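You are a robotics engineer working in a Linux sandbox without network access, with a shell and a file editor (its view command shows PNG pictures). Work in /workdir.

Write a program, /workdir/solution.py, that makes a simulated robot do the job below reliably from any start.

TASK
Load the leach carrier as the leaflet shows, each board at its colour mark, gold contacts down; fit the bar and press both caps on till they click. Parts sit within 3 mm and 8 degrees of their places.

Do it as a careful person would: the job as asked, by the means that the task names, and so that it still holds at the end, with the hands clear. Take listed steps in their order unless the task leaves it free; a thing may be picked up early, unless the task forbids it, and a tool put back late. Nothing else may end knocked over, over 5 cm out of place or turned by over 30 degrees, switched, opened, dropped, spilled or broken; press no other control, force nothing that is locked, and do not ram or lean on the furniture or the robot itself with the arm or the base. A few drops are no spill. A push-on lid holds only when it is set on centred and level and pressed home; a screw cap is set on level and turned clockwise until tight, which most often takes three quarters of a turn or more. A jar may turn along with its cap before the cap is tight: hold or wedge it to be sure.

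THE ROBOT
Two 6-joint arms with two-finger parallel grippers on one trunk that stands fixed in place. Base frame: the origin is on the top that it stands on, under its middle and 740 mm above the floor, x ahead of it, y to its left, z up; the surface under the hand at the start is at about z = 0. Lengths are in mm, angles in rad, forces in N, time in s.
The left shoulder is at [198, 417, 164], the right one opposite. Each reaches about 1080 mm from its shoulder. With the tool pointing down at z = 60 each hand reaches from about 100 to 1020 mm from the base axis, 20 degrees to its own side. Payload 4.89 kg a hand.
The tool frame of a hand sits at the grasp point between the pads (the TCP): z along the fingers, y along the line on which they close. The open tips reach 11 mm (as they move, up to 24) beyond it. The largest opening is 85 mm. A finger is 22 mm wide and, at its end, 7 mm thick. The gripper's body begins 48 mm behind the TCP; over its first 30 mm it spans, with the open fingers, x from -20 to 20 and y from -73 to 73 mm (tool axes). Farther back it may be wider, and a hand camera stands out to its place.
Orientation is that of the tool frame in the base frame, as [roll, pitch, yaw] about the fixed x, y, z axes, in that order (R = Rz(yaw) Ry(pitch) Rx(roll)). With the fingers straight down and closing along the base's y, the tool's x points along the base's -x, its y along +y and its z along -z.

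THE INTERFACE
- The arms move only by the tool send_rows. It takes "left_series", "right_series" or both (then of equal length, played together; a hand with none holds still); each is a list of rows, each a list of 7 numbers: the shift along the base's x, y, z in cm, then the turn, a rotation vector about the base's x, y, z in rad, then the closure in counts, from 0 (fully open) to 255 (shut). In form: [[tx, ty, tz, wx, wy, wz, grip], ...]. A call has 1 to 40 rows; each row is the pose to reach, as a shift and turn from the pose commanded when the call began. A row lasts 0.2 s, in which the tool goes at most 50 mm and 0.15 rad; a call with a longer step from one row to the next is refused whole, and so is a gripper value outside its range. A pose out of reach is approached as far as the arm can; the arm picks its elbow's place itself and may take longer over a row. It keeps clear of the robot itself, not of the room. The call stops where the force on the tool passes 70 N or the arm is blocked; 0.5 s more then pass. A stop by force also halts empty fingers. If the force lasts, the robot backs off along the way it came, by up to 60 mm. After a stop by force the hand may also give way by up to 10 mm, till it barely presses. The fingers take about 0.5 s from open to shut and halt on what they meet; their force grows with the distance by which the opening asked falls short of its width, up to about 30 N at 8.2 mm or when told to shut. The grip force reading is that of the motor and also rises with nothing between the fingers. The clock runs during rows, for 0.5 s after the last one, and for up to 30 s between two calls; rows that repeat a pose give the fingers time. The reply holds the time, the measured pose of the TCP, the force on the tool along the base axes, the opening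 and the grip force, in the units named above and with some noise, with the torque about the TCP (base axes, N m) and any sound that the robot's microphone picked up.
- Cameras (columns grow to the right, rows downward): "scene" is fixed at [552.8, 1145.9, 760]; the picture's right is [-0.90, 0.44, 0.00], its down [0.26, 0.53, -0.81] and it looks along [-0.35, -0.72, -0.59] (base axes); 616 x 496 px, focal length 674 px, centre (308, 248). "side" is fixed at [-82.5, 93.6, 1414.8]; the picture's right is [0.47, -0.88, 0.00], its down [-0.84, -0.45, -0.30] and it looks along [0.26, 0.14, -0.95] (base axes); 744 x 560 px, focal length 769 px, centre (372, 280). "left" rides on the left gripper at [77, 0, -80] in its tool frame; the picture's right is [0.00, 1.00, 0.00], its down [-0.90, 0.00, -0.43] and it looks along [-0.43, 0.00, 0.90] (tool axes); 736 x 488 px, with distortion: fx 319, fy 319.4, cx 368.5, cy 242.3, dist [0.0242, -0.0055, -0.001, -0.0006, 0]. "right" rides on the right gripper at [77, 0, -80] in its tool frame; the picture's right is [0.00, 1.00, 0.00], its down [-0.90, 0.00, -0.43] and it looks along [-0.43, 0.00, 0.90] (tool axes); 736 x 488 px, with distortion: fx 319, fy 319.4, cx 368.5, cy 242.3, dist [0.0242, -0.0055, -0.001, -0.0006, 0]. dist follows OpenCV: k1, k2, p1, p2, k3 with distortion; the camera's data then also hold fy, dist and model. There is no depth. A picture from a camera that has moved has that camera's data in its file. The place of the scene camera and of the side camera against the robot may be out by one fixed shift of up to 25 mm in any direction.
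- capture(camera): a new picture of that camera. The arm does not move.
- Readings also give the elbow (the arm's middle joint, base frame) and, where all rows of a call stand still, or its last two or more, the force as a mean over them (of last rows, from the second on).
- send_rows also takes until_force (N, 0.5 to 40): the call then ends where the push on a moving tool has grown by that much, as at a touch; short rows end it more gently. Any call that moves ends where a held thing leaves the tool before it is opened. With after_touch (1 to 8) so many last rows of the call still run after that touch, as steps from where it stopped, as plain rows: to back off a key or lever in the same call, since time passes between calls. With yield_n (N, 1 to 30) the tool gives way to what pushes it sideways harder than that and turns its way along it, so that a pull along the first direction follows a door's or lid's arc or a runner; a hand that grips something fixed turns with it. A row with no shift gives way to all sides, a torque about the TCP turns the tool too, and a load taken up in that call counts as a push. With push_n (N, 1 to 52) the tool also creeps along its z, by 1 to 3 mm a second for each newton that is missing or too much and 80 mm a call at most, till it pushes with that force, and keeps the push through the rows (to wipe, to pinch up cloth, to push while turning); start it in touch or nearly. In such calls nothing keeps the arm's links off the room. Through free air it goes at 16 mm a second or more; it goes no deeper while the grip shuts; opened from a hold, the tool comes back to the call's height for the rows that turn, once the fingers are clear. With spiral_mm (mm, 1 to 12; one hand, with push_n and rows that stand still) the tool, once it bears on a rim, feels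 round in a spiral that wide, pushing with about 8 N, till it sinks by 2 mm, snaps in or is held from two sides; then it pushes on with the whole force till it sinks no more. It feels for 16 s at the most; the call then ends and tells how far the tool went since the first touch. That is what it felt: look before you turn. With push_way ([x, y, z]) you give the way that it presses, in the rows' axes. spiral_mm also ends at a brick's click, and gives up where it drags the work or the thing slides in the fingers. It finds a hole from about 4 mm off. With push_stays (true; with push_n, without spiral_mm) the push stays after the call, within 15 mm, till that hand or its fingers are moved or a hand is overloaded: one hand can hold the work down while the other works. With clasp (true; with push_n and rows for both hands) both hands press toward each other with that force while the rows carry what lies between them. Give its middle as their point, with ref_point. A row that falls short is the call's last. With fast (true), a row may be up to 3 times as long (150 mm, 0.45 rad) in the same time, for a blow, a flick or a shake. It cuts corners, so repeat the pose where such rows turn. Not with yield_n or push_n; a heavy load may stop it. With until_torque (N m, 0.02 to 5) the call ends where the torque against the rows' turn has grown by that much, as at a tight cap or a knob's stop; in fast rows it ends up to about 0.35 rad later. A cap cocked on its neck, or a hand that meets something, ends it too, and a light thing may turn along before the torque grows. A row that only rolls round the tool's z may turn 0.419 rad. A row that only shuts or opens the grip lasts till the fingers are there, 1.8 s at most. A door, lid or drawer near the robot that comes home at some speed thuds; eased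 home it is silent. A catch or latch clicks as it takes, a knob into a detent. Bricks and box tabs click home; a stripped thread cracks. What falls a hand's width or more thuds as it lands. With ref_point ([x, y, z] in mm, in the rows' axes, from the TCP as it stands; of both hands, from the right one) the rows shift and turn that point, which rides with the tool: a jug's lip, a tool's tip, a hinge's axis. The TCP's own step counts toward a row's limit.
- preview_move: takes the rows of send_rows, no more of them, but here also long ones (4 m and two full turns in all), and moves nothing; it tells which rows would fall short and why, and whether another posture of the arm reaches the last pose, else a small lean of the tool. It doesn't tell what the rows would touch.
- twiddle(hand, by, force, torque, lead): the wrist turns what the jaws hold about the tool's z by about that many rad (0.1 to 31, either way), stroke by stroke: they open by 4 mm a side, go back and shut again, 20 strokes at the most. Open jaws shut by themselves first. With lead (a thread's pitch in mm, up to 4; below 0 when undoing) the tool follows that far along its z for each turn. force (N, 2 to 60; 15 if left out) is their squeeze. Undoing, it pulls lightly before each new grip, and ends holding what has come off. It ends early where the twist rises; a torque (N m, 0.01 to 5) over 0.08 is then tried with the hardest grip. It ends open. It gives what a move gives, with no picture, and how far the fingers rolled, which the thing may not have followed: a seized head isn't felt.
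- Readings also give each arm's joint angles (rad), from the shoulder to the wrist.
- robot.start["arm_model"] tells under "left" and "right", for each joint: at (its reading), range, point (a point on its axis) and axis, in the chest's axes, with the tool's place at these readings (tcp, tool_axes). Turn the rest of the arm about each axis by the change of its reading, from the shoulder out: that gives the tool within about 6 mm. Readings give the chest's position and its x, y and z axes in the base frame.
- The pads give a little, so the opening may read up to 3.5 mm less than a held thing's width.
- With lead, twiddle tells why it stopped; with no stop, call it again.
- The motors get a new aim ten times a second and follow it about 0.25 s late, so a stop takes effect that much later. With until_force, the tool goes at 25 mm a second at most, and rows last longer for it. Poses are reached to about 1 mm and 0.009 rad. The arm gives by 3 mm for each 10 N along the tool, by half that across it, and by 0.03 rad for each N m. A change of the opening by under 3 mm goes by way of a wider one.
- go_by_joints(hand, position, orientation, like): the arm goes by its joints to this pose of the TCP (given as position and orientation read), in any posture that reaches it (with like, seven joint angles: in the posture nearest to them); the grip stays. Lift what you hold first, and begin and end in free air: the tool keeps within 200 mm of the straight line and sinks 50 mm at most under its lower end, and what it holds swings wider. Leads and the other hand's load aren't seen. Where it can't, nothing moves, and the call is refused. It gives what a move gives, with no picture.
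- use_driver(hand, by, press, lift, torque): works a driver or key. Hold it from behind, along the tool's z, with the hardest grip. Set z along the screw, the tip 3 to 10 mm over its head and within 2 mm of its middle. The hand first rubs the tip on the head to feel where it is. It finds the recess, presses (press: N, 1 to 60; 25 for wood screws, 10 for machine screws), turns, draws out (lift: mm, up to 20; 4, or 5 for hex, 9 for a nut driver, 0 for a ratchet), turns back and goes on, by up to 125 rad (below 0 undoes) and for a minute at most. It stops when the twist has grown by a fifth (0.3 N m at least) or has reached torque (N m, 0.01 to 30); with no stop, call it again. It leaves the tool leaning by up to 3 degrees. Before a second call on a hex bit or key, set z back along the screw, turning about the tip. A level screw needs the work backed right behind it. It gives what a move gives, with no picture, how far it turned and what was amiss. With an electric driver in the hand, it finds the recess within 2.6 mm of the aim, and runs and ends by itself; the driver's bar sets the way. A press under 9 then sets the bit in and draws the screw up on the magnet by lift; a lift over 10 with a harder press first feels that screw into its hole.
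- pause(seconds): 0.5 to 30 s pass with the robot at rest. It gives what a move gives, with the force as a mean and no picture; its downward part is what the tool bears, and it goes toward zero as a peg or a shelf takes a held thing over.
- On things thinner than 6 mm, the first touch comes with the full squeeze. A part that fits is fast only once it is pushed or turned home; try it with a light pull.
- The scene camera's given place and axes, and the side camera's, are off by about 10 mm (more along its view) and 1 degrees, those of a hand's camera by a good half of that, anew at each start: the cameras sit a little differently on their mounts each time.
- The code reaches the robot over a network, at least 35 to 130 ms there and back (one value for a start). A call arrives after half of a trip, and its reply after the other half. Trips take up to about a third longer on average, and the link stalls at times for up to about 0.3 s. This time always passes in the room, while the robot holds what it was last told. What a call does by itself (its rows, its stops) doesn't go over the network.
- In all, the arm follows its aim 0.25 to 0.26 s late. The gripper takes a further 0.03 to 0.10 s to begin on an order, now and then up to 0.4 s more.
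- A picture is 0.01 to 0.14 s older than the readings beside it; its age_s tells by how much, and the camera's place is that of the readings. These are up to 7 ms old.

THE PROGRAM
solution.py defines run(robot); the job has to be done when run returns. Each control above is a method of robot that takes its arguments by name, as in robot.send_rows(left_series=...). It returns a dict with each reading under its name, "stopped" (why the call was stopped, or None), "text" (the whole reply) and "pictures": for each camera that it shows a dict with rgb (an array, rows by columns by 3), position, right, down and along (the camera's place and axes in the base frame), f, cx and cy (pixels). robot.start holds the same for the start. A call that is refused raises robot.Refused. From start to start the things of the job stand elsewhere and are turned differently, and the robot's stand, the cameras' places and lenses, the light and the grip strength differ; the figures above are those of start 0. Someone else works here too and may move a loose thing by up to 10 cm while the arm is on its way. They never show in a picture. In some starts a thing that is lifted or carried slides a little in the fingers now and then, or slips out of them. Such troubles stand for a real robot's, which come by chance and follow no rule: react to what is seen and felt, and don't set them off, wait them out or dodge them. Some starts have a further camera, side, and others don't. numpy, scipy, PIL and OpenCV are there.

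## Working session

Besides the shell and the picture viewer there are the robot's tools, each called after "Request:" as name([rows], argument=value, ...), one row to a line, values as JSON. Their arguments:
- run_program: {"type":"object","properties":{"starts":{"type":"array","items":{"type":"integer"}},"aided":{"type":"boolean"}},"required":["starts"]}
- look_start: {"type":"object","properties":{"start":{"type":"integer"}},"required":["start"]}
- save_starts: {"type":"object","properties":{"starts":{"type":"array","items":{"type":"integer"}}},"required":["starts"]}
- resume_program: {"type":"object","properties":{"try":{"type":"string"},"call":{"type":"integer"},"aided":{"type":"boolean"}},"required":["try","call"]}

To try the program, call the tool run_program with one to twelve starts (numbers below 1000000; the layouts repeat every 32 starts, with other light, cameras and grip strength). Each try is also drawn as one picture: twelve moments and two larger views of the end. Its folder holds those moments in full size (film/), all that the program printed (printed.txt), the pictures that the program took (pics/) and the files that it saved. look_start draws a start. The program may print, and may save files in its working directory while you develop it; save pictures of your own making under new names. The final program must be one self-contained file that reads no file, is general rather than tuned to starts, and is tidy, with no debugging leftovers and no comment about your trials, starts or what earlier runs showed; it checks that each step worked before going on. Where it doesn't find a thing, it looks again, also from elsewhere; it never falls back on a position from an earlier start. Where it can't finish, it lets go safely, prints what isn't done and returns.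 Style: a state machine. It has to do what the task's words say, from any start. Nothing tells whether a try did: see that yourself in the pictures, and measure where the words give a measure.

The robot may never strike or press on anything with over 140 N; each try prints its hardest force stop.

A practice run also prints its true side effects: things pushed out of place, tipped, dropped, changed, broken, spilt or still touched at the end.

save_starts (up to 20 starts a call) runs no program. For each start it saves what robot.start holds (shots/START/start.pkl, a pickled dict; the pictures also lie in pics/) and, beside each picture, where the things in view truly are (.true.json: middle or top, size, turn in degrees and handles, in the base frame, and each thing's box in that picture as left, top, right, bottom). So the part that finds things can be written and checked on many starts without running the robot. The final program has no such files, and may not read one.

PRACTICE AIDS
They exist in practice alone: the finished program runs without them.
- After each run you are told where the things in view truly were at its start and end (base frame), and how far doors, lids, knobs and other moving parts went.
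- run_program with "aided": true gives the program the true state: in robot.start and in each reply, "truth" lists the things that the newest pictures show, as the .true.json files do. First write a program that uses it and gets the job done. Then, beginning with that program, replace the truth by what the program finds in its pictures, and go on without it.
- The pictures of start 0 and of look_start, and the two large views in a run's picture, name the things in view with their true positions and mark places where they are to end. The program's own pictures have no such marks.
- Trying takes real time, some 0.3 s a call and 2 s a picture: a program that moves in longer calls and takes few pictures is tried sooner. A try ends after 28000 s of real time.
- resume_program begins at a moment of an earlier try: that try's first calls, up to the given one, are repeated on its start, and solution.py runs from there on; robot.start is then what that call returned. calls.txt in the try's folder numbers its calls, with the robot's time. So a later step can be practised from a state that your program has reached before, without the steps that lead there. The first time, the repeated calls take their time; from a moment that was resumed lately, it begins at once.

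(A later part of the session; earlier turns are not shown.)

```bash
cd /workdir; cat src/p3_parts.py
```

```text
# ---------------------------------------------------------------------------------------------
# Boards and racks

def chroma(rgb):
    return np.ptp(rgb, axis=-1)


def tints(rgb):
    """How strongly each value has each board colour; zero on the carrier, the racks and the bench."""
    red, green, blue = np.moveaxis(rgb, -1, 0)
    excess = {"yellow": np.minimum(red, 1.6 * green - 0.3 * red) - 2 * blue, "green": green - 1.2 * np.maximum(red, blue),
              "blue": blue - 1.25 * np.maximum(red, green), "red": red - 1.9 * np.maximum(green, blue)}
    return {colour: np.maximum(value, 0.0) for colour, value in excess.items()}


def trace_top_edge(view, frame, length, reach):
    """Finds a board's top edge near the frame: a tinted line, lighter than the face below it and
    lighter or more tinted than what lies behind it.

    Gives the share of the line that is plain to see (None if it is hidden) and the y at which it seems
    to pass either end.
    """
    places, ys = np.linspace(-0.9, 0.9, 24), np.arange(-reach - 5, reach + 5, 0.2)
    points = apply(frame, lattice(places * length / 2, ys, [0.0])).reshape(len(places), len(ys), 3)
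    rgb, seen = view.sample(points), view.shows(points)
    level = np.where(seen, rgb.max(2), np.nan)
    side = 1 if apply(inverse(frame), view.eye)[1] < 0 else -1
    rise, fall = (np.nan_to_num(level - np.roll(level, s * 7, 1)) for s in (side, -side))
    plain = (rise > 6 + 0.12 * level) & (chroma(rgb) > 3 + 0.1 * level)
    plain &= (fall > 0.25 * level) | (chroma(rgb) - np.roll(chroma(rgb), -side * 8, 1) > 9)
    merit = np.where(plain, np.sqrt(np.maximum(rise + 0.5 * np.maximum(fall, 0), 0)), 0)
    middles, slopes = np.meshgrid(np.arange(-reach, reach + 0.1, 0.2), np.arange(-0.6 * reach, 0.6 * reach + 0.1, 0.2))
    lines = middles.reshape(-1, 1) + slopes.reshape(-1, 1) * places
    rows, columns = np.arange(len(places)), np.clip(np.round((lines - ys[0]) / 0.2).astype(int), 0, len(ys) - 1)
    best = np.argmax(merit[rows, columns].sum(1) - 0.5 * np.abs(slopes.ravel()))
    visible = seen[rows, columns[best]]
    share = plain[rows, columns[best]][visible].mean() if visible.sum() >= 6 else None
    return share, middles.flat[best] + slopes.flat[best] * np.array([-1.0, 1.0])


def shows_board(view, berth, reach=3.0):
    """Whether a board's top edge runs along the berth; None if the view can't tell."""
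    share, _ = trace_top_edge(view, berth.frame, berth.length, reach)
    return None if share is None else share > 0.6


def standing_board(view, board):
    """The exact frame of a standing board, from its top edge and the end under the camera; or None."""
    share, ends = trace_top_edge(view, board.frame, board.length, 5.0)
    trace_log("top edge", share, np.round(ends, 1))  #DBG
    if share is None or share < 0.45:
        return None
    frame = board.frame @ pose(y=ends.mean(), yaw=(ends[1] - ends[0]) / board.length)
    side = np.sign(apply(inverse(frame), view.eye)[0])
    xs = np.arange(-18.0, 14.0, 0.25)
    points = apply(frame, lattice(side * (board.length / 2 + xs), [-0.4, 0.0, 0.4], [0.0])).reshape(len(xs), 3, 3)
    rgb = view.sample(points)
    level = np.convolve((chroma(rgb) * rgb.max(2)).max(1), np.ones(5) / 5, "same")
    end = xs[np.argmax((level < 0.3 * np.median(level[:20])) & (xs > xs[20]))]
    trace_log("top end", end)  #DBG
    return frame @ pose(x=side * end) if view.shows(points, 2.0).all() and abs(end) < 12 else frame


def rack_matches(view, rack):
    """Whether boards stand in the slots where they should, and in none beside them."""
    for x in Tray(rack.frame, rack.slots + 2).slot_xs:
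        expected = [berth for berth in rack.berths if berth.filled and berth.x == x]
        shares = [trace_top_edge(view, b.frame, b.length, 3.0)[0] for b in expected or [Berth(rack, x, 0.0, "green")]]
        shares = [share for share in shares if share is not None]
        if shares and (max(shares) < 0.25 if expected else max(shares) > 0.8):
            trace_log("mismatch", x, shares)  #DBG
            return False
    return True


def spot_racks(view, carrier):
    """Rough middles of the dark, colourful boxes on the bench."""
    top = TopView(view, TRAY_TOP + 8, step=3.0)
    top.valid &= ~carrier.covers(top.points, 5.0)
    colourful = (sum(tints(top.rgb).values()) > 4) & top.valid
    allowed = cv2.blur(colourful.astype(np.float32), (30, 30)) > 0.03
    middles = []
    for _ in range(3):
        score, frame = top.best_box(top.darkness(), (2.7 * RACK_PITCH, TRAY_HALF_WIDTH), allowed)
        trace_log("rack?", round(score, 2), np.round(frame[:2, 3]))  #DBG
        if score > 0.6:
            middles.append(frame[:3, 3])
        allowed &= ~Tray(frame, 6).covers(top.points, 45.0)
    return middles


def spot_boards(view, rack, point, radius, others=()):
    """The frame within radius of the point at which the rack's boards match the light lines best."""
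    half = 105
    top = TopView(view, BOARD_TOP, around(point, radius + half), 1.0)
    for tray in others:
        top.valid &= ~tray.covers(top.points)
    level = top.rgb.max(2)
    thin = cv2.morphologyEx(level, cv2.MORPH_TOPHAT, np.ones((4, 4), np.uint8))
    lines = (np.clip((thin - 6) / 25, 0, 1) * (chroma(top.rgb) > 3 + 0.08 * level) * top.valid).astype(np.float32)

    def attempt(yaw):
        pattern = np.zeros((2 * half, 2 * half), np.uint8)
        for berth in (b for b in rack.berths if b.filled):
            ends = apply(pose(half, half, 0, yaw), [(berth.x, berth.y + s * berth.length / 2, 0) for s in (-1, 1)])
            cv2.line(pattern, *(tuple(int(round(16 * v)) for v in end[1::-1]) for end in ends), 255, 1, cv2.LINE_AA, 4)
        pattern = (pattern / max(pattern.sum(), 1)).astype(np.float32)
        pattern = 4 * cv2.GaussianBlur(pattern, (0, 0), 1.0) - 4 * cv2.GaussianBlur(pattern, (0, 0), 6.0)
        _, score, _, (column, row) = cv2.minMaxLoc(cv2.matchTemplate(lines, pattern, cv2.TM_CCORR))
        return score, yaw, pose(*top.points[row + half, column + half, :2], 0.0, yaw)

    rough = max((attempt(heading(rack.frame) + turn) for turn in np.radians(np.arange(-90, 90, 2.0))), key=lambda r: r[0])
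    score, _, frame = max((attempt(rough[1] + turn) for turn in np.radians([-1, -0.5, 0, 0.5, 1])), key=lambda r: r[0])
    trace_log("lines", round(score, 2), np.round(frame[:2, 3], 1), round(np.degrees(heading(frame)), 1))  #DBG
    return frame if score > 0.25 else None


def full_rack(frame, slots):
    rack = Tray(frame, slots)
    rack.berths = [Berth(rack, x, 0.0, "green", filled=True) for x in rack.slot_xs]
    return rack


def identify_rack(view, middle):
    """The rack near this point, seen from above, with as many slots as it shows boards; or None."""
    frame = spot_boards(view, full_rack(np.eye(4), 5), middle, 40)
    if frame is None:
        return None
    longer = full_rack(frame, 9)
    xs = [berth.x for berth in longer.berths if shows_board(view, berth)]
    trace_log("rack slots", xs, [round(trace_top_edge(view, b.frame, 133, 3)[0] or -1, 2) for b in longer.berths])  #DBG
    if len(xs) < 3:
        return None
    return full_rack(frame @ pose(x=(xs[0] + xs[-1]) / 2), round((xs[-1] - xs[0]) / RACK_PITCH) + 1)


def read_face(view, frame, length):
    """A standing board's colour and whether black chips break it up on the side in view; or None."""
    xs, zs = np.arange(-length / 2 + 3, length / 2 - 3), np.arange(-16.0, -4.0)
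    points = apply(frame, lattice(xs, [0.0], zs)).reshape(len(xs), len(zs), 3)
    points = points[view.shows(points).all(1)]
    if len(points) < 0.4 * len(xs):
        return None
    rgb = view.sample(points)
    values = tints(rgb)
    colour = max(values, key=lambda c: values[c].mean())
    along = (chroma(rgb) / (rgb.max(2) + 8))[:, 2:9].mean(1)
    evenness = np.percentile(along, 25) / max(np.percentile(along, 90), 1e-3)
    trace_log("face", {c[0]: round(float(v.mean()), 1) for c, v in values.items()}, round(evenness, 2))  #DBG
    if values[colour].mean() < 0.6 * sum(v.mean() for v in values.values()) + 0.3:
        return None
    return colour, evenness < 0.62


def read_rack(view, rack):
    """The berths of a full rack that is seen from one end, or None if some board is not plain to see."""
    eye = apply(inverse(rack.frame), view.eye)
    berths = []
    for slot in rack.berths:
        face = read_face(view, slot.frame, slot.length)
        if face is None:
            return None
        colour, chips_in_view = face
        for berth in berths_of(rack, slot.x, colour):
            berth.chips, berth.filled = (1 if (eye[0] > slot.x) == chips_in_view else -1), True
            berths.append(berth)
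    return berths


def held_board_shift(view, frame, length):
    """How far a held board is from the frame along its length, read at the end under the camera
    against a plain ground; or None."""
    eye = apply(inverse(frame), view.eye)
    side = np.sign(eye[0])
    z = -BOARD_HEIGHT if abs(eye[0]) > length / 2 else 0.0
    xs, ys = length / 2 + np.arange(-24.0, 24.0, 0.1), np.arange(-5.0, 5.1, 0.2)
    points = apply(frame, lattice(side * xs, ys, [z])).reshape(len(xs), len(ys), 3)
    seen = view.shows(points, 3.0).all(1)
    if seen.sum() < 100:
        return None
    xs, rgb = xs[seen], view.sample(points[seen]) + 12
    changes = [rgb[:, 18:-18] / flank - 1 for flank in (rgb[:, :-36], rgb[:, 36:])]
    left, right = (np.dstack([2 * np.diff(change, axis=2), change[..., 2]]) for change in changes)
    ridge = np.linalg.norm(np.where(left * right > 0, np.minimum(np.abs(left), np.abs(right)), 0), axis=2)
    profile = np.convolve(ridge.max(1), np.ones(5) / 5, "same")
    ends = [k for k in range(25, len(xs) - 40) if profile[k] > 0.16 and profile[k + 1:k + 40].max() <= 0.16
            and np.median(profile[k - 25:k]) > 0.2]
    if not ends:
        return None
    half = 0.5 * np.median(profile[ends[0] - 20:ends[0] - 5])
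    last = ends[0] - 20 + np.flatnonzero(profile[ends[0] - 20:ends[0] + 8] > half)[-1]
    trace_log("profile", " ".join("%2d" % (100 * p) for p in profile[max(last - 48, 0):last + 40:4]))  #DBG
    return side * (xs[last] - length / 2)


# ---------------------------------------------------------------------------------------------
# A board that has fallen

class Silhouette:
    """How much each place of a view looks like a stray board, redrawn on one level: above 0 for its
    colour and below 0 for others. floor holds the height at which each ray meets something known."""
    LEVEL = 20.0

    def __init__(self, view, colour, trays, area):
        self.top = top = TopView(view, self.LEVEL, area, 1.0)
        self.floor, alike = np.zeros(top.valid.shape, np.float32), np.zeros(top.valid.shape, np.uint8)
        least_saturation = np.full(top.valid.shape, 0.27, np.float32)
        berths = [berth for tray in trays for berth in tray.berths if berth.filled]
        for tray in trays:
            self._paint(self.floor, tray.frame, (tray.half_length, TRAY_HALF_WIDTH), (0.0, TRAY_TOP), TRAY_TOP)
            if tray.is_carrier:
                side = np.sign(apply(inverse(tray.frame), view.eye)[1])
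                self._paint(alike, tray.frame @ pose(y=side * TRAY_HALF_WIDTH), (112.0, 1.0), (0.0, TRAY_TOP - 1), 1)
                # A board that mirrors the pale carrier loses most of its colour.
                self._paint(least_saturation, tray.frame, (tray.half_length, TRAY_HALF_WIDTH), (TRAY_TOP,), 0.1)
        for z, berth in itertools.product(np.arange(-21.0, 0.0, 3.0), berths):
            self._paint(self.floor, berth.frame, (berth.length / 2, 1.5), (z, z + 3), BOARD_TOP + z + 1.5)
        for berth in (berth for berth in berths if berth.colour == colour):
            self._paint(alike, berth.frame, (berth.length / 2 + 1, 4.0), (-21.0, 0.0), 1)
        own = colour_masks(top.rgb, least_saturation)[colour]
        self.own = cv2.morphologyEx((own & top.valid & (alike == 0)).astype(np.uint8), cv2.MORPH_OPEN, np.ones((2, 2)))
        filled = cv2.morphologyEx(self.own, cv2.MORPH_CLOSE, cv2.getStructuringElement(cv2.MORPH_ELLIPSE, (15, 15)))
        if colour == "yellow":
            filled = cv2.erode(filled, np.ones((3, 3)))     # a divider's thickness widens its outline
        doubt = np.where(top.against_bench(top.rgb.min(2)) > 0.1, -0.2, -0.5)
        # The glossy faces of the other boards mirror a stray's colour.
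        trust = np.where(self.floor > TRAY_TOP, 0.1, 1.0)
        self.weights = cv2.GaussianBlur(np.where(filled, trust, np.where(top.valid & (alike == 0), doubt, 0.0)), (0, 0), 1.0)

    def _paint(self, layer, frame, half_size, zs, value):
        corners = apply(frame, lattice(*([-half, half] for half in half_size), zs))
        cv2.fillConvexPoly(layer, cv2.convexHull(np.stack(self.top.cells(corners)[::-1], 1)), value)

    def match(self, points, normals):
        """For each set of points that covers a board: its weight in the view, and the size it appears in."""
        cells, rays = self.top.cells(points), self.top.eye - points.mean(1)
        open_to_view = points[..., 2] > self.floor[cells]
        sizes = np.abs(np.sum(normals * rays, 1)) * (self.top.eye[2] - self.LEVEL) ** 2 / rays[:, 2] ** 3
        return sizes * (self.weights[cells] * open_to_view).mean(1), sizes * open_to_view.mean(1)


def evolve(poses, judge, steps):
    """The best pose (place, roll, pitch and yaw) that comes of weeding these out and varying them by
    ever smaller steps. judge gives the merits of poses at one of three degrees of fineness."""
    random = np.random.default_rng(0)
    for spread, fineness, kept in zip(np.geomspace(1.0, 0.04, 24), [0] * 8 + [1] * 10 + [2] * 6, np.geomspace(200, 20, 24)):
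        poses = poses[np.argsort(-judge(poses, fineness))[:int(kept)]]
        poses = np.r_[poses, np.repeat(poses, 8, 0) + spread * random.normal(size=(8 * len(poses), 6)) * steps]
    return poses[np.argmax(judge(poses, 2))]


def find_stray(views, colour, trays, point, radius):
    """The frame of a board that stands, leans or lies within radius of the point, taking its higher
    long edge for its top; or None."""
    length, random = BOARD_LENGTH[colour], np.random.default_rng(0)
    height = BOARD_HEIGHT - (0.0 if colour == "yellow" else CONTACTS_HEIGHT)
    silhouettes = [Silhouette(view, colour, trays, around(point, radius + 90)) for view in views]

    def judge(poses, fineness):
        axes, density = Rotation.from_euler("xyz", poses[:, 3:]).as_matrix(), 3 * 2 ** fineness
        xs, zs = ((np.arange(n) + 0.5) / n - 0.5 for n in (round(density * length / height), density))
        points = poses[:, None, :3] + lattice(length * xs, [0.0], height * zs) @ axes.transpose(0, 2, 1)
        clearance = points[..., 2] - ground_level(points, trays)
        weight, size = np.sum([s.match(points, axes[:, :, 1]) for s in silhouettes], 0)
        floating = np.clip(clearance.min(1) - 2 - 5 * np.abs(axes[:, 2, 2]), 0, 8)
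        return weight - 0.02 * floating - 0.4 * np.abs(poses[:, 4]), size

    seeds = []
    for silhouette in silhouettes:
        places, eye = silhouette.top.points[silhouette.own > 0, :2], silhouette.top.eye
        places = places[np.linalg.norm(places - point[:2], axis=1) < radius]
        if len(places) > 100:
            places, zs = random.choice(places, 8000), random.uniform(1.0, 42.0, (8000, 1))
            places = eye[:2] + (places - eye[:2]) * (eye[2] - zs) / (eye[2] - Silhouette.LEVEL)
            seeds.append(np.c_[places, zs, random.uniform(-1, 1, (8000, 3)) * (np.pi / 2, 0.0, np.pi / 2)])
    if not seeds:
        return None
    best = evolve(np.concatenate(seeds), lambda *arguments: judge(*arguments)[0], (4.0, 4.0, 4.0, 0.25, 0.04, 0.07))
    (weight,), (size,) = judge(best[None], 2)
    x, y, z, roll, pitch, yaw = best
    trace_log("stray", np.round(best[:3], 1), np.round(np.degrees(best[3:]), 1), round(weight, 2), round(size, 2))  #DBG
    if weight < max(0.25 * size, 0.15):
        return None
    roll = wrap(2 * roll) / 2
    return pose(x, y, z, yaw, pitch, roll) @ pose(z=(height if abs(roll) < 1.2 else BOARD_HEIGHT) / 2)


def contacts_side(view, frame, length):
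    """The side, along the frame's y, on which a board that lies in its xy plane has its gold contacts."""
    gold = []
    for side in (-1, 1):
        points = apply(frame, lattice(np.arange(6 - length / 2, length / 2 - 6, 0.5),
                                      side * (BOARD_HEIGHT / 2 - np.linspace(1.0, CONTACTS_HEIGHT - 1.0, 5)), [0.0]))
        rgb = view.sample(points[view.shows(points)])
        gold.append(np.median((rgb[:, :2].min(1) - rgb[:, 2]) / (chroma(rgb) + 25)))
    trace_log("gold", np.round(gold, 2))  #DBG
    return 1 if gold[1] > gold[0] else -1


# ---------------------------------------------------------------------------------------------
# The bar and the caps

def spot_bar(view, trays):
    """A rough frame for the bar on the bench, from its two dark holes in even grey; or None."""
    top = TopView(view, BAR_THICKNESS, step=1.5)
    for tray in trays:
        top.valid &= ~tray.covers(top.points)
    level = cv2.GaussianBlur(np.log(top.rgb.max(2) + 10), (0, 0), 1.0)
    offsets = np.round(circle(12)[:, :2] * 10.5 / top.step).astype(int)
    depth = np.min([np.roll(level, offset, (0, 1)) for offset in offsets], 0) - level
    holes = np.argwhere(top.valid & (depth > 0.12) & (depth == cv2.dilate(depth, np.ones((7, 7)))))
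    holes = sorted(map(tuple, holes), key=lambda hole: -depth[hole])[:60]
    best, frame = 0.1, None
    for a, b in itertools.combinations(holes, 2):
        span = top.points[a] - top.points[b]
        if abs(np.linalg.norm(span) - 2 * POST_X) < 7:
            guess = pose(*(top.points[a] + top.points[b])[:2] / 2, 0.0, np.arctan2(span[1], span[0]))
            plate = apply(guess, lattice(np.r_[-116:-84:4, 88:117:4], [-9.0, 0.0, 9.0], [BAR_THICKNESS]))
            rgb = view.sample(plate[view.shows(plate)]) + 10 if view.shows(plate).any() else np.eye(3) + 1
            score = min(depth[a], depth[b]) - np.log(rgb.max(1)).std() - 2 * max(np.mean(chroma(rgb) / rgb.max(1)) - 0.15, 0)
            if score > best:
                trace_log("holes", np.round(guess[:2, 3]), round(np.degrees(heading(guess))), round(depth[a], 2), round(depth[b], 2), round(score, 2))  #DBG
                best, frame = score, guess
    return frame


def fit_bar(view, guess):
    """The bar's exact frame near the guess, from the rims of its holes; or None."""
    centres = []
    for x in (-POST_X, POST_X):
        points = apply(guess, lattice(x + np.arange(-16.0, 16.1, 0.5), np.arange(-16.0, 16.1, 0.5), [BAR_THICKNESS]))
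        level = np.log(view.sample(points, view.grey).clip(0) + 10).reshape(65, 65)
        disc = cv2.circle(np.ones((29, 29), np.float32), (14, 14), round(2 * BAR_HOLE_RADIUS), 0.0, -1)
        _, match, _, (column, row) = cv2.minMaxLoc(cv2.matchTemplate(level, disc, cv2.TM_CCOEFF_NORMED))
        centres.append(points[(row + 14) * 65 + column + 14])
        trace_log("hole match", round(match, 2), np.round(centres[-1], 1))  #DBG
        if match < 0.6 or not view.shows(centres[-1]):
            return None
    span = centres[1] - centres[0]
    frame = pose(*np.mean(centres, 0)[:2], guess[2, 3], np.arctan2(span[1], span[0]))
    rims = Edges.join([(BAR_HOLE_RADIUS * circle(32) + (x, 0, BAR_THICKNESS), circle(32), "slot") for x in (-POST_X, POST_X)])
    for reach in (2.0, 1.2):
        trace = Trace(view, frame, rims, reach)
        frame = fit_flat(trace, frame, 0.4)
    trace_log("bar", np.round(frame[:2, 3], 2), round(np.degrees(heading(frame)), 2), round(np.linalg.norm(span), 1), trace.support(frame, "slot"), round(np.median(trace.errors(frame)), 2))  #DBG
    return frame if abs(np.linalg.norm(span) - 2 * POST_X) < 4 and trace.support(frame, "slot")[1] > 0.5 else None


def bar_outline(spacing):
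    """Points along the edges of the bar's blocks, each with the normals of the two faces that meet there."""
    rows = []
    for (middle, half), axis in itertools.product(BAR_BLOCKS, range(3)):
        along, first, second = np.roll(np.eye(3), -axis, 0)
        count = round(2 * half[axis] / spacing)
        for share, a, b in itertools.product((np.arange(count) + 0.5) / max(count, 1) * 2 - 1, (-1, 1), (-1, 1)):
            rows.append((middle + half * (share * along + a * first + b * second), a * first, b * second))
    return np.array(rows).transpose(1, 0, 2)


class Sketch:
    """A view redrawn on one level as lines of each direction, and as the places that are as grey as the bar."""
    LEVEL = 20.0
    WAYS = 16

    def __init__(self, view, area):
        self.top = top = TopView(view, self.LEVEL, area, 1.0)
        level = top.against_bench(top.rgb.max(2))
        self.grey = cv2.blur(((chroma(top.rgb) < 5 + 0.2 * top.rgb.max(2)) & (level > -0.9) & (level < 0.4)
                              & (top.warmth(closed=False) < 0.5)).astype(np.float32), (3, 3))
        slopes = np.gradient(cv2.GaussianBlur(level, (0, 0), 0.6))
        strength = np.hypot(*slopes)
        self.direction = np.arctan2(slopes[0], -slopes[1])
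        self.edges = np.tanh(strength / 0.05) * top.valid * (strength > 0.6 * cv2.dilate(strength, np.ones((3, 3))))
        lines = [self.edges * np.cos(self.direction - way * np.pi / self.WAYS) ** 12 for way in range(self.WAYS)]
        self.lines = [np.dstack([cv2.GaussianBlur(cv2.dilate(layer, np.ones((reach, reach))), (0, 0), blur) for layer in lines])
                      for reach, blur in ((5, 2.0), (3, 1.0), (1, 0.6))]

    def match(self, places, axes, outline, fineness):
        """For each pose of the bar, how well the view shows the edges that face it."""
        points, first, second = (part @ axes.transpose(0, 2, 1) for part in outline)
        points = points + places[:, None]
        rays, cells = self.top.eye - points, self.top.cells(points)
        shown = (np.maximum(np.sum(rays * first, 2), np.sum(rays * second, 2)) > 0) & self.top.valid[cells]
        along = self.top.places(points + np.cross(first, second)) - self.top.places(points)
        ways = np.round(np.arctan2(along[..., 1], along[..., 0]) * self.WAYS / np.pi).astype(int) % self.WAYS
        merit = self.lines[fineness][(*cells, ways)] + self.grey[self.top.cells(points - 3.0 * (first + second))] - 1
        return np.mean(merit * shown, 1) / 0.75


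def find_fallen_bar(views, trays, point, radius):
    """The frame of the bar within radius of the point, however it lies; or None."""
    random, outlines = np.random.default_rng(0), [bar_outline(spacing) for spacing in (24.0, 12.0, 6.0)]
    on_plate = outlines[0][0, :, 2] <= BAR_THICKNESS
    sketches = [Sketch(view, around(point, radius + 160)) for view in views]

    def judge(poses, fineness):
        axes = Rotation.from_euler("xyz", poses[:, 3:]).as_matrix()
        merit = np.mean([sketch.match(poses[:, :3], axes, outlines[fineness], fineness) for sketch in sketches], 0)
        points = poses[:, None, :3] + outlines[0][0] @ axes.transpose(0, 2, 1)
        ground = ground_level(points, trays)
        support = np.maximum(ground, BOARD_TOP * trays[0].covers(points, -5.0))
        sunk, afloat = np.max(ground - points[..., 2], 1), np.min((points[..., 2] - support)[:, on_plate], 1)
        return merit - 0.03 * (np.clip(sunk - 0.5, 0, None) + np.clip(afloat - 0.5, 0, 8))

    # Each first guess lays one of the plate's long edges along a straight line in a view.
    seeds = []
    for sketch in sketches:
        top, count = sketch.top, 6000
        doubled = [cv2.GaussianBlur(sketch.edges * turn(2 * sketch.direction), (0, 0), 5.0) for turn in (np.sin, np.cos)]
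        weights = (sketch.edges * np.hypot(*doubled) * cv2.dilate(sketch.grey, np.ones((7, 7))) * top.near(point, radius + 60)).ravel()
        cells = np.unravel_index(random.choice(len(weights), count, p=(weights + 1e-12) / np.sum(weights + 1e-12)), top.valid.shape)
        angles = np.c_[random.choice([0.0, -1.76, 1.76], count) + 0.15 * random.normal(size=count), np.zeros(count),
                       np.arctan2(*doubled)[cells] / 2]
        axes = Rotation.from_euler("xyz", angles).as_matrix()
        spots = np.c_[random.uniform(-140, 140, count), random.choice([-1, 1], count) * BAR_HALF_WIDTH, np.full(count, BAR_THICKNESS)]
        offsets = np.einsum("nij,nj->ni", axes, spots)
        levels = np.where(np.abs(angles[:, 0]) > 1, BAR_HALF_WIDTH, 0.0) + random.choice([0.0, 0.0, TRAY_TOP, BOARD_TOP], count)
        rays = top.points[cells] - top.eye
        seeds.append(np.c_[top.eye + rays * ((levels + offsets[:, 2] - top.eye[2]) / rays[:, 2])[:, None] - offsets, angles])
    best = evolve(np.concatenate(seeds), judge, (6.0, 6.0, 4.0, 0.15, 0.03, 0.025))
    trace_log("fallen bar", np.round(best[:3], 1), np.round(np.degrees(best[3:]), 1), np.round([judge(best[None], k)[0] for k in range(3)], 2))  #DBG
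    return pose(*best[:3], *best[:2:-1]) if judge(best[None], 1)[0] > 0.4 else None


def spot_caps(view, trays):
    """Rough places of the round orange things of a cap's size that stand on the bare bench."""
    top = TopView(view, 0.7 * CAP_HEIGHT, CAP_AREA, 1.5)
    orange = colour_masks(top.rgb)["orange"] & top.valid
    _, _, stats, middles = cv2.connectedComponentsWithStats(orange.astype(np.uint8))
    bare, bright, places = top.bareness(), orange & (top.against_bench(top.rgb[..., 0]) > 0.15), []
    for (_, _, width, height, area), (column, row) in zip(stats[1:], middles[1:]):
        place = top.points[0, 0] * (1, 1, 0) + (top.step * row, top.step * column, 0.0)
        size = area * top.step ** 2 / (np.pi * CAP_RADIUS ** 2)
        free = not any(tray.covers(place) or tray.hides(view.eye, place + (0, 0, 0.7 * CAP_HEIGHT)) for tray in trays)
        if free and 0.45 < size < 2.2 and max(width, height) * top.step < 45:
            ring = top.near(place, 34) & ~top.near(place, 22) & top.valid
            trace_log("cap?", np.round(place), round(size, 2), round(bare[ring].mean(), 2), round(bright[top.near(place, 10)].mean(), 2))  #DBG
            if bare[ring].mean() > 0.4 and bright[top.near(place, 10)].mean() > 0.3:
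                places.append((abs(size - 1.2) - 2 * bare[ring].mean(), place))
    return [place for _, place in sorted(places, key=lambda entry: entry[0])]


def fit_cap(view, guess):
    """The middle of the foot of an upright cap near the guess, from its outline; or None."""
    def outline(place):
        rims = np.concatenate([place + CAP_RADIUS * circle(48) + (0, 0, z) for z in (0.0, CAP_HEIGHT)])
        moments = cv2.moments(cv2.convexHull(view.project(rims).astype(np.float32)))
        return np.array([moments["m10"], moments["m01"]]) / moments["m00"], moments["m00"]

    orange = cv2.morphologyEx(colour_masks(view.rgb)["orange"].astype(np.uint8), cv2.MORPH_CLOSE, np.ones((3, 3)))
    _, _, stats, middles = cv2.connectedComponentsWithStats(orange)
    middle, area = outline(guess)
    blobs = [k for k in range(1, len(stats)) if stats[k, cv2.CC_STAT_AREA] > 0.5 * area]
    if not blobs:
        return None
    blob = min(blobs, key=lambda k: np.linalg.norm(middles[k] - middle))
    shift = least_squares(lambda s: outline(guess + (*s, 0.0))[0] - middles[blob], np.ones(2), diff_step=0.2).x
    place = guess + (*shift, 0.0)
    size = stats[blob, cv2.CC_STAT_AREA] / outline(place)[1]
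    trace_log("cap", np.round(place, 2), round(size, 2))  #DBG
    return place if np.linalg.norm(shift) < 15 and 0.8 < size < 1.2 else None
```

```bash
cd /workdir; cat src/p4_hand.py src/p5_grasps.py
```

```text
# ---------------------------------------------------------------------------------------------
# The hands

SAFE_HEIGHT = 115.0
PARK = {"left": tool_pose(150, 180, 640, -0.8), "right": tool_pose(350, -470, 380, 0.0)}
OPEN_GROUND = {"left": (410.0, 340.0), "right": (370.0, -60.0)}
EASY = 3.0
TOO_STRAINED = 12.0
ROWS_PER_CALL = 22


class Dropped(Trouble):
    """A held thing left the fingers, the tool being at this pose."""

    def __init__(self, tool):
        super().__init__("a part slipped out of the fingers")
        self.tool = tool


def viewpoint(target, yaw, height, lean):
    """The tool pose whose camera, facing along yaw, looks at the target from this height."""
    tool = tool_pose(0, 0, 0, yaw, CAMERA_LEAN - lean)
    back = height * np.tan(lean)
    eye = np.asarray(target, float) + (-back * np.cos(yaw), -back * np.sin(yaw), height)
    return shifted(tool, eye - (tool @ CAMERA_ON_TOOL)[:3, 3])


def leaflet_overlap(tool):
    """How far the gripper or its camera reaches into the room where the leaflet leans."""
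    hull = apply(tool, [(x, y, z) for x, ys, z in ((-20, 75, -48), (20, 75, -48), (100, 25, -65)) for y in (-ys, ys)])
    return max(0.0, np.max(hull[:, 0] - 0.5 * hull[:, 2]) - 480.0)


class Hand:
    """One arm. Every move is reckoned from the measured pose, so that servo errors don't add up."""

    def __init__(self, robot, name):
        self.robot, self.name = robot, name
        self.handedness = 1 if name == "left" else -1
        self.mount, self.gains = None, 1.0
        self.grip = 0
        self.holding = self.heard_snap = False
        self.picked_at = self.least_gap = None
        self._note(robot.start)

    def _note(self, reply):
        roll, pitch, yaw = reply[self.name + "_orientation"]
        self.tool = pose(*reply[self.name + "_position"], yaw, pitch, roll)
        self.gap = reply[self.name + "_finger_gap"]
        self.push = reply[self.name + "_force"][2]
        self.joints = reply[self.name + "_joint angles"]

    @property
    def parked(self):
        return np.linalg.norm(self.tool[:3, 3] - PARK[self.name][:3, 3]) < 15

    def eye_at(self, tool):
        return (tool @ CAMERA_ON_TOOL @ twist(self.mount))[:3, 3]

    def look(self):
        picture = self.robot.capture(camera=self.name)["pictures"][self.name]
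        return View(picture, self.tool, self.gap, self.mount, self.gains)

    # Judging poses

    def _wrist(self, tool):
        """The wrist's distance from the arm's axis, its height, and the yaw that leaves it unwound."""
        wrist = apply(tool, (0, 0, -WRIST_LENGTH))
        dx, dy = wrist[:2] - ARM_BASE[self.name]
        radius = max(np.hypot(dx, dy), WRIST_OFFSET + 1)
        return radius, wrist[2], np.arctan2(dy, dx) + self.handedness * np.arcsin(WRIST_OFFSET / radius)

    def strain(self, tool):
        """Zero for an easy pose, more as it nears the limits of the arm or the robot's own body."""
        radius, height, neutral = self._wrist(tool)
        stretch = np.hypot(np.sqrt(radius ** 2 - WRIST_OFFSET ** 2) - 100, height - SHOULDER_HEIGHT)
        winding = abs(wrap(heading(tool) - neutral))
        strain = max(0, 250 - radius) / 6 + max(0, stretch - 780) / 5 + max(0, winding - 2.7) * 40 + 0.1 * winding
        points = apply(tool, [(0, 0, 0), (0, 0, -WRIST_LENGTH), (90, 0, -80)])
        for spot, room in ((ARM_BASE["left"], 170), (ARM_BASE["right"], 170), (MAST, 130)):
            fingers, wrist, camera = (max(0, room - distance(point, spot)) for point in points)
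            strain += (max(fingers, wrist) + camera) / 15
        return strain

    def effort(self, tool):
        return self.strain(tool) + leaflet_overlap(tool) / 3

    def _rows(self, poses):
        rows, last = [], np.zeros(3)
        for target in poses:
            turn = turn_between(self.tool, target)
            other_way = turn - 2 * np.pi * unit(turn)
            last = other_way if np.linalg.norm(other_way - last) < np.linalg.norm(turn - last) else turn
            rows.append([*map(float, (target[:3, 3] - self.tool[:3, 3]) / 10), *map(float, last), self.grip])
        return {self.name + "_series": rows}

    def _path(self, stops, step, turn_step, unwind):
        """Poses along straight lines through the stops. With unwind, turns respect the wrist's range."""
        path, start = [], self.tool
        by_joints = self.handedness * (self.joints[6] - self.joints[0])
        start_yaw = by_joints + wrap(heading(start) - by_joints)
        for end in stops:
            anchor = self._wrist(end)[2] if unwind else start_yaw
            end_yaw = anchor + wrap(heading(end) - anchor)
            upright = pose(yaw=-start_yaw) @ start
            lean = turn_between(upright, pose(yaw=-end_yaw) @ end)
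            shift = end[:3, 3] - start[:3, 3]
            count = int(max(np.linalg.norm(shift) / step,
                            (abs(end_yaw - start_yaw) + np.linalg.norm(lean)) / turn_step)) + 1
            for share in np.arange(1, count + 1) / count:
                between = pose(yaw=start_yaw + share * (end_yaw - start_yaw)) @ twist([*share * lean, 0, 0, 0]) @ upright
                between[:3, 3] = start[:3, 3] + share * shift
                path.append(between)
            start, start_yaw = end, end_yaw
        return path

    def can_pass(self, stops, unwind=False):
        try:
            reply = self.robot.preview_move(**self._rows(self._path(stops, 150.0, 0.7, unwind)))
        except self.robot.Refused:
            return False
        return "fall short" not in reply["text"]

    def route(self, target):
        """Stops that lead to the target above everything on the bench, or None."""
        rise, fall = ([raised(p, SAFE_HEIGHT - p[2, 3])] if p[2, 3] < SAFE_HEIGHT - 25 else [] for p in (self.tool, target))
        height = max(self.tool[2, 3], target[2, 3], 200.0)
        for detour in ([], [tool_pose(*OPEN_GROUND[self.name], height, -0.4 * self.handedness)]):
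            if self.can_pass([*rise, *detour, *fall, target], unwind=True):
                return [*rise, *detour, *fall, target]
        return None

    # Moving

    def _send(self, poses, **options):
        reply = self.robot.send_rows(**self._rows(poses), **options)
        self._note(reply)
        self.heard_snap |= any(line.startswith("heard") and ("snap" in line or "click" in line)
                               for line in reply["text"].splitlines())
        lost = "left the" in (reply["stopped"] or "")
        if self.holding and (lost or self.gap < self.least_gap):
            self.holding = False
            raise Dropped(self.tool)
        if lost:
            return self._send(poses, **options)
        if reply["stopped"] and not options:
            raise Trouble(f"the {self.name} arm was stopped: {reply['stopped']}")
        return reply

    def move(self, *stops, unwind=False, slack=10.0):
        path = self._path(stops, 42.0, 0.13, unwind) + 3 * [stops[-1]]
        while path:
            count = len(path) if len(path) <= ROWS_PER_CALL + 3 else ROWS_PER_CALL
            self._send(path[:count])
            path = path[count:]
        if np.linalg.norm(self.tool[:3, 3] - stops[-1][:3, 3]) > slack:
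            raise Trouble(f"the {self.name} arm fell short")

    def rise(self, height=SAFE_HEIGHT):
        if self.tool[2, 3] < height - 12:
            self.move(raised(self.tool, height - self.tool[2, 3]), slack=25.0)

    def try_travel(self, target, gap=None):
        """Goes to the target if there is a way, an empty hand taking this opening as it goes."""
        self.rise()
        stops = self.route(target)
        if stops:
            if gap is not None and not self.holding:
                self.aim_gap(gap)
            self.move(*stops, unwind=True)
        return bool(stops)

    def park(self):
        """Goes out of the other arm's way, by its joints if no straight way is left."""
        park = PARK[self.name]
        if not self.parked and not self.try_travel(park):
            self.rise(SAFE_HEIGHT + 80)
            self._note(self.robot.go_by_joints(hand=self.name, position=park[:3, 3].tolist(),
                                               orientation=Rotation.from_matrix(park[:3, :3]).as_euler("xyz").tolist()))

    def travel(self, target, gap=None):
        if not self.try_travel(target, gap):
            raise Trouble(f"the {self.name} arm finds no way")

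    def settle(self, target, point, room):
        """Brings a point that rides with the tool to where the target pose has it, to within room
        along the fingers' width, across them and in height; or until the tool rests on something."""
        level = pose(yaw=heading(target))[:3, :3]
        for attempt in range(10):
            miss = apply(target, point) - apply(self.tool, point)
            turn = np.linalg.norm(turn_between(self.tool, target))
            if np.all(np.abs(miss @ level) < np.multiply(room, 1 + 0.1 * attempt)) and turn < 0.009 or self.push > 6.0:
                break
            self.move(target if turn > 0.006 else shifted(self.tool, miss))
        trace_log("settled", attempt, np.round((apply(self.tool, point) - apply(target, point)) @ level, 2), np.round(turn_between(self.tool, target) @ level * 1000, 1))  #DBG

    def feel(self, shift, force, step=2.0):
        """Shifts the tool until the force has grown by that much, and tells whether it has."""
        path = self._path([shifted(self.tool, shift)], max(step, np.linalg.norm(shift) / 35), 1.0, False)
        return bool(self._send(path, until_force=force)["stopped"])

    def feel_down(self, z, force, step=2.0):
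        """Lowers the TCP to this level or to a touch, and tells whether it touched."""
        return self.feel((0.0, 0.0, z - self.tool[2, 3]), force, step)

    def wipe(self, shift, force):
        """Shifts the tool while it keeps pressing on what it touches."""
        self._send([self.tool] * 3 + self._path([shifted(self.tool, shift)], 3.0, 1.0, False), push_n=force)

    def circle_round(self, middle, length, width, force):
        """Presses lightly while the tool goes once round a level oval, longer along the fingers' width."""
        level = pose(*middle[:2], self.tool[2, 3], heading(self.tool))
        spots = apply(level, circle(8 + 2 * round(length)) * (length, width, 0.0))
        self._send([shifted(self.tool, spot - self.tool[:3, 3]) for spot in (*spots, spots[0])], push_n=force, push_way=[0, 0, -1])

    def aim_gap(self, gap):
        """Sets the opening that the fingers take during the next move."""
        self.grip = int(round(255 * (1 - gap / FULL_GAP)))
        self.holding = False

    def set_gap(self, gap):
        self.aim_gap(gap)
        self._send([self.tool] * 3)

    def grasp(self, least, most, aim=0.0):
        """Shuts the fingers, and opens them again unless what they hold is of the expected thickness."""
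        gap = self.gap
        self.set_gap(aim)
        if not least < self.gap < most:
            self.set_gap(gap)
            raise Trouble("the fingers missed a part")
        self.holding, self.picked_at, self.least_gap = True, self.tool, least - 0.1

    def pinch(self, target, gap, approach, thickness, room=(1.0, 0.7, 2.0)):
        """Comes to the target over the last stretch given by approach, feeling its way, and grasps there."""
        self.aim_gap(gap)
        self.settle(shifted(target, -np.asarray(approach)), FINGERTIPS, room)
        way = unit(np.asarray(approach))
        if self.feel(way * (way @ (target[:3, 3] - self.tool[:3, 3])), 6.0):
            raise Trouble("the fingers met something on their way to a part")
        self.grasp(*thickness)

    def touch(self, tool, level):
        """Shuts the fingers above this pose and lowers them onto what should lie at this level.
        Gives how much higher it was met, or None if nothing was."""
        touching = raised(tool, level - lowest_tip(tool))
        above = raised(touching, 13.0)
        for _ in range(3):
            self.move(raised(self.tool, max(0.0, level + 13.0 - lowest_tip(self.tool))), above)
            if self.grip < 255:
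                self.set_gap(0.0)
            self.settle(above, FINGERTIPS, (3.0, 1.5, 3.0))
            met = self.feel_down(touching[2, 3] - 4.0, 3.0, 1.5)
            aside = apply(inverse(touching) @ self.tool, FINGERTIPS)[1]
            trace_log("HEIGHT", met, round(lowest_tip(self.tool) - level, 2), round(aside, 1))  #DBG
            if abs(aside) < 2.8:
                break
            above = above @ pose(y=-aside / 2)
        return lowest_tip(self.tool) - level if met else None


# ---------------------------------------------------------------------------------------------
# Choosing grasps

GRIP_DEPTH = 16.0
PICK_GAP = 6.5
RELEASE_GAP = 5.7
LOOKING_GAP = 30.0
EDGE_GAP = 40.0
EDGE_LEAN = 0.5
BAR_GAP = 28.0
CAP_GAP = 34.0
CAP_LEANS = (0.0, 0.3, -0.3, 0.55)
PROP_DEPTH = 3.5
HOVER = 60.0
HANDS_APART = 36.0
FACE_PINCH = (0.8, 4.5)
HANDOVER_SPOTS = ((330.0, 20.0, 135.0), (290.0, 120.0, 135.0), (370.0, -60.0, 135.0))
BAR_GRASP = tool_pose(0.0, 0.0, HANDLE_TOP - 18.0 + tip_reach(HANDLE_WIDTH))
FINGER_PRINTS = lattice([-11, 0, 11], [-36, -25, 25, 36], [20])
GRIPPER_OUTLINE = np.r_[lattice([-12, 0, 12], [-45, -35, -25, 25, 35, 45], [0]), lattice([60, 80, 100], [-25, 0, 25], [0])]


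@dataclass
class Transfer:
    """One board's way to a berth. grasp is the tool's pose in the board's frame."""
    hand: Hand
    source: Berth | Stray
    target: Berth
    grasp: np.ndarray


def board_grasps(length, depth=GRIP_DEPTH):
    """Tool poses that pinch a board's faces from its top edge, in its frame, each with a cost."""
    offsets = (0.0, 20.0) if length < 100 else (0.0, 33.0, 48.0, -12.0)
    return [(abs(offset) / 50 + 6 * abs(tilt),
             pose(yaw=yaw) @ tool_pose(-offset, 0.0, -depth, 0.0, tilt) @ pose(z=-tip_reach(0.0)))
            for yaw, offset, tilt in itertools.product((0.0, np.pi), offsets, (0.0, 0.2, -0.2, 0.35, -0.35))]


def stray_grasps(stray, trays):
    """An opening, and the grasps by the faces for which a stray board has room at that opening."""
    for depth, gap in ((GRIP_DEPTH, 14.0), (GRIP_DEPTH, PICK_GAP), (10.0, 14.0), (9.0, 8.0), (6.0, 8.0)):
        grasps = [(cost, grasp) for cost, grasp in board_grasps(stray.length, depth)
                  if stray.frame[2, 2] > 0.7 and fingers_fit(stray.frame @ grasp, gap, trays)]
        if grasps:
            break
    return gap, grasps


def clears_posts(tool, carrier):
    fingers = apply(inverse(carrier.frame) @ tool, [(0, 0, 10), (0, 0, -10)])
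    return np.all((np.abs(fingers[:, 0]) < 90) | (np.abs(fingers[:, 1]) > 27))


def rank_transfers(hand, source, targets, grasps):
    """The hand's ways to bring this board to one of these berths, the easiest first, with their costs."""
    ranked = []
    for cost, grasp in grasps:
        effort = hand.effort(source.frame @ grasp)
        for target in targets:
            efforts = effort, hand.effort(target.frame @ grasp)
            if max(efforts) < TOO_STRAINED and clears_posts(target.frame @ grasp, target.tray):
                ranked.append((cost + sum(efforts), Transfer(hand, source, target, grasp)))
    return sorted(ranked, key=lambda entry: entry[0])


def berth_under(stray, trays):
    """The free berth of its own colour in which a stray board stands, or None."""
    for berth in (b for tray in trays for b in tray.berths if not b.filled and b.colour == stray.colour):
        local = inverse(berth.frame) @ stray.frame
        if np.all(np.abs(local[:3, 3]) < (7.0, 4.2, 6.5)) and local[2, 2] > 0.96 and abs(local[1, 0]) < 0.06:
            return berth
    return None


def prop_of(stray, trays):
    """The berth of the board against whose face a stray board leans, or None."""
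    props = []
    for berth in (b for tray in trays for b in tray.berths if b.filled):
        local = inverse(berth.frame) @ stray.frame
        along, across, height = np.abs(local[0, 3]), np.abs(local[1, 3]), local[2, 3]
        if along < 45 and across < 8 and -12.5 < height < 1 and local[2, 2] < 0.87 and abs(local[1, 0]) < 0.15:
            props.append((along, berth))
    return min(props, key=lambda entry: entry[0])[1] if props else None


def lying_frame(stray, trays):
    """The level frame under the middle of a stray board that lies flat, x along the board; or None."""
    x, y, z = stray.centre
    level = BOARD_TOP if z > BOARD_TOP - 4 else float(ground_level(stray.centre, trays))
    if abs(stray.frame[2, 2]) > 0.33 or abs(stray.frame[2, 0]) > 0.1 or z > level + 7:
        return None
    return pose(x, y, level, np.arctan2(stray.frame[1, 0], stray.frame[0, 0]))


def edge_grasps(lying, length, trays):
    """Tool poses that have room to pinch a lying board's long edges, the camera over its longer part.
    The tool leans, as only the corners of the fingertips catch so thin an edge."""
    offsets = (length / 2 - 16,) if length < 100 else (10.0, 30.0, length / 2 - 16)
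    tools = [lying @ pose(yaw=yaw) @ tool_pose(offset, 0.0, 11 * np.sin(EDGE_LEAN), 0.0, EDGE_LEAN) @ pose(z=-tip_reach(EDGE_GAP))
             for offset in offsets for yaw in (0.0, np.pi)]
    return [tool for tool in tools if fingers_fit(tool, EDGE_GAP, trays)]


def drags(lying, length, trays, grasps, clear):
    """Shifts that draw a lying board to where its edges can be pinched, the best first. grasps gives the
    tool poses for that, and clear tells which share of some points is known to be free of other things."""
    outline = lattice(np.linspace(4 - length / 2, length / 2 - 4, 40), np.linspace(-9, 9, 7), [1.0])
    options = []
    for way, reach in itertools.product(circle(4), (15.0, 25.0, 35.0, 45.0, 60.0, 80.0, 100.0)):
        steps = [lying @ pose(*share * reach * way) for share in np.linspace(0.2, 1, 9)]
        supported = ground_level(apply(steps[-1], 4 * way), trays) == ground_level(lying[:3, 3], trays)
        if supported and not any(obstructed(apply(step, outline), trays) for step in steps):
            for tool in grasps(steps[-1]):
                room = clear(np.r_[apply(steps[-1], outline[::7]), apply(tool, FINGER_PRINTS)])
                options.append((reach + 250 * (1 - room), steps[-1][:3, 3] - lying[:3, 3]))
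    return [shift for _, shift in sorted(options, key=lambda entry: entry[0])]


def slides(stray):
    """Shifts that may bring a board that is propped up to lie flat: down its slope, or along its length."""
    along, normal = stray.frame[:3, 0] * (1, 1, 0), stray.frame[:3, 1] * np.sign(stray.frame[2, 1])
    return [25.0 * unit(normal * (1, 1, 0)), 40.0 * along, -40.0 * along]


def pressing_tools(stray, trays):
    """Tool poses with room to put the shut fingertips on a fallen board's upper face."""
    yaw = np.arctan2(stray.frame[1, 0], stray.frame[0, 0])
    spots = apply(stray.frame, lattice(stray.length * np.array([0, 0.2, -0.2]), [0.0], [-15.0, -10.0, -20.0, -5.0, -25.0]))
    tools = [tool_pose(*spot + FINGERTIPS, yaw + turn) for spot in spots for turn in (0.0, np.pi)]
    return [tool for tool in tools if fingers_fit(raised(tool, 3.0), 0.0, trays)] or tools[:2]


def handover_frames(giver, held):
    """Frames for a board that is held by its edges, tipped so that its top edge faces the other hand."""
    for spot, yaw, turn, roll in itertools.product(HANDOVER_SPOTS, (0.0, np.pi), (0.0, 0.5, -0.5), (1, -1)):
        frame = pose(*spot, yaw + turn, roll=roll * np.pi / 4)
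        pointing = (frame @ inverse(held))[:3, 2]
        if pointing[2] < 0 and pointing[1] * giver.handedness < 0:
            yield frame


def cap_grasps(foot, lean, yaw=0.0):
    """Tool poses that lean this much and hold an upright cap with its foot at this point."""
    tips = foot + (0, 0, 3.0 + 11.0 * abs(np.sin(lean)))
    return [tool_pose(*tips, yaw + k * np.pi / 6, lean) @ pose(z=-tip_reach(2 * CAP_RADIUS)) for k in range(12)]
```

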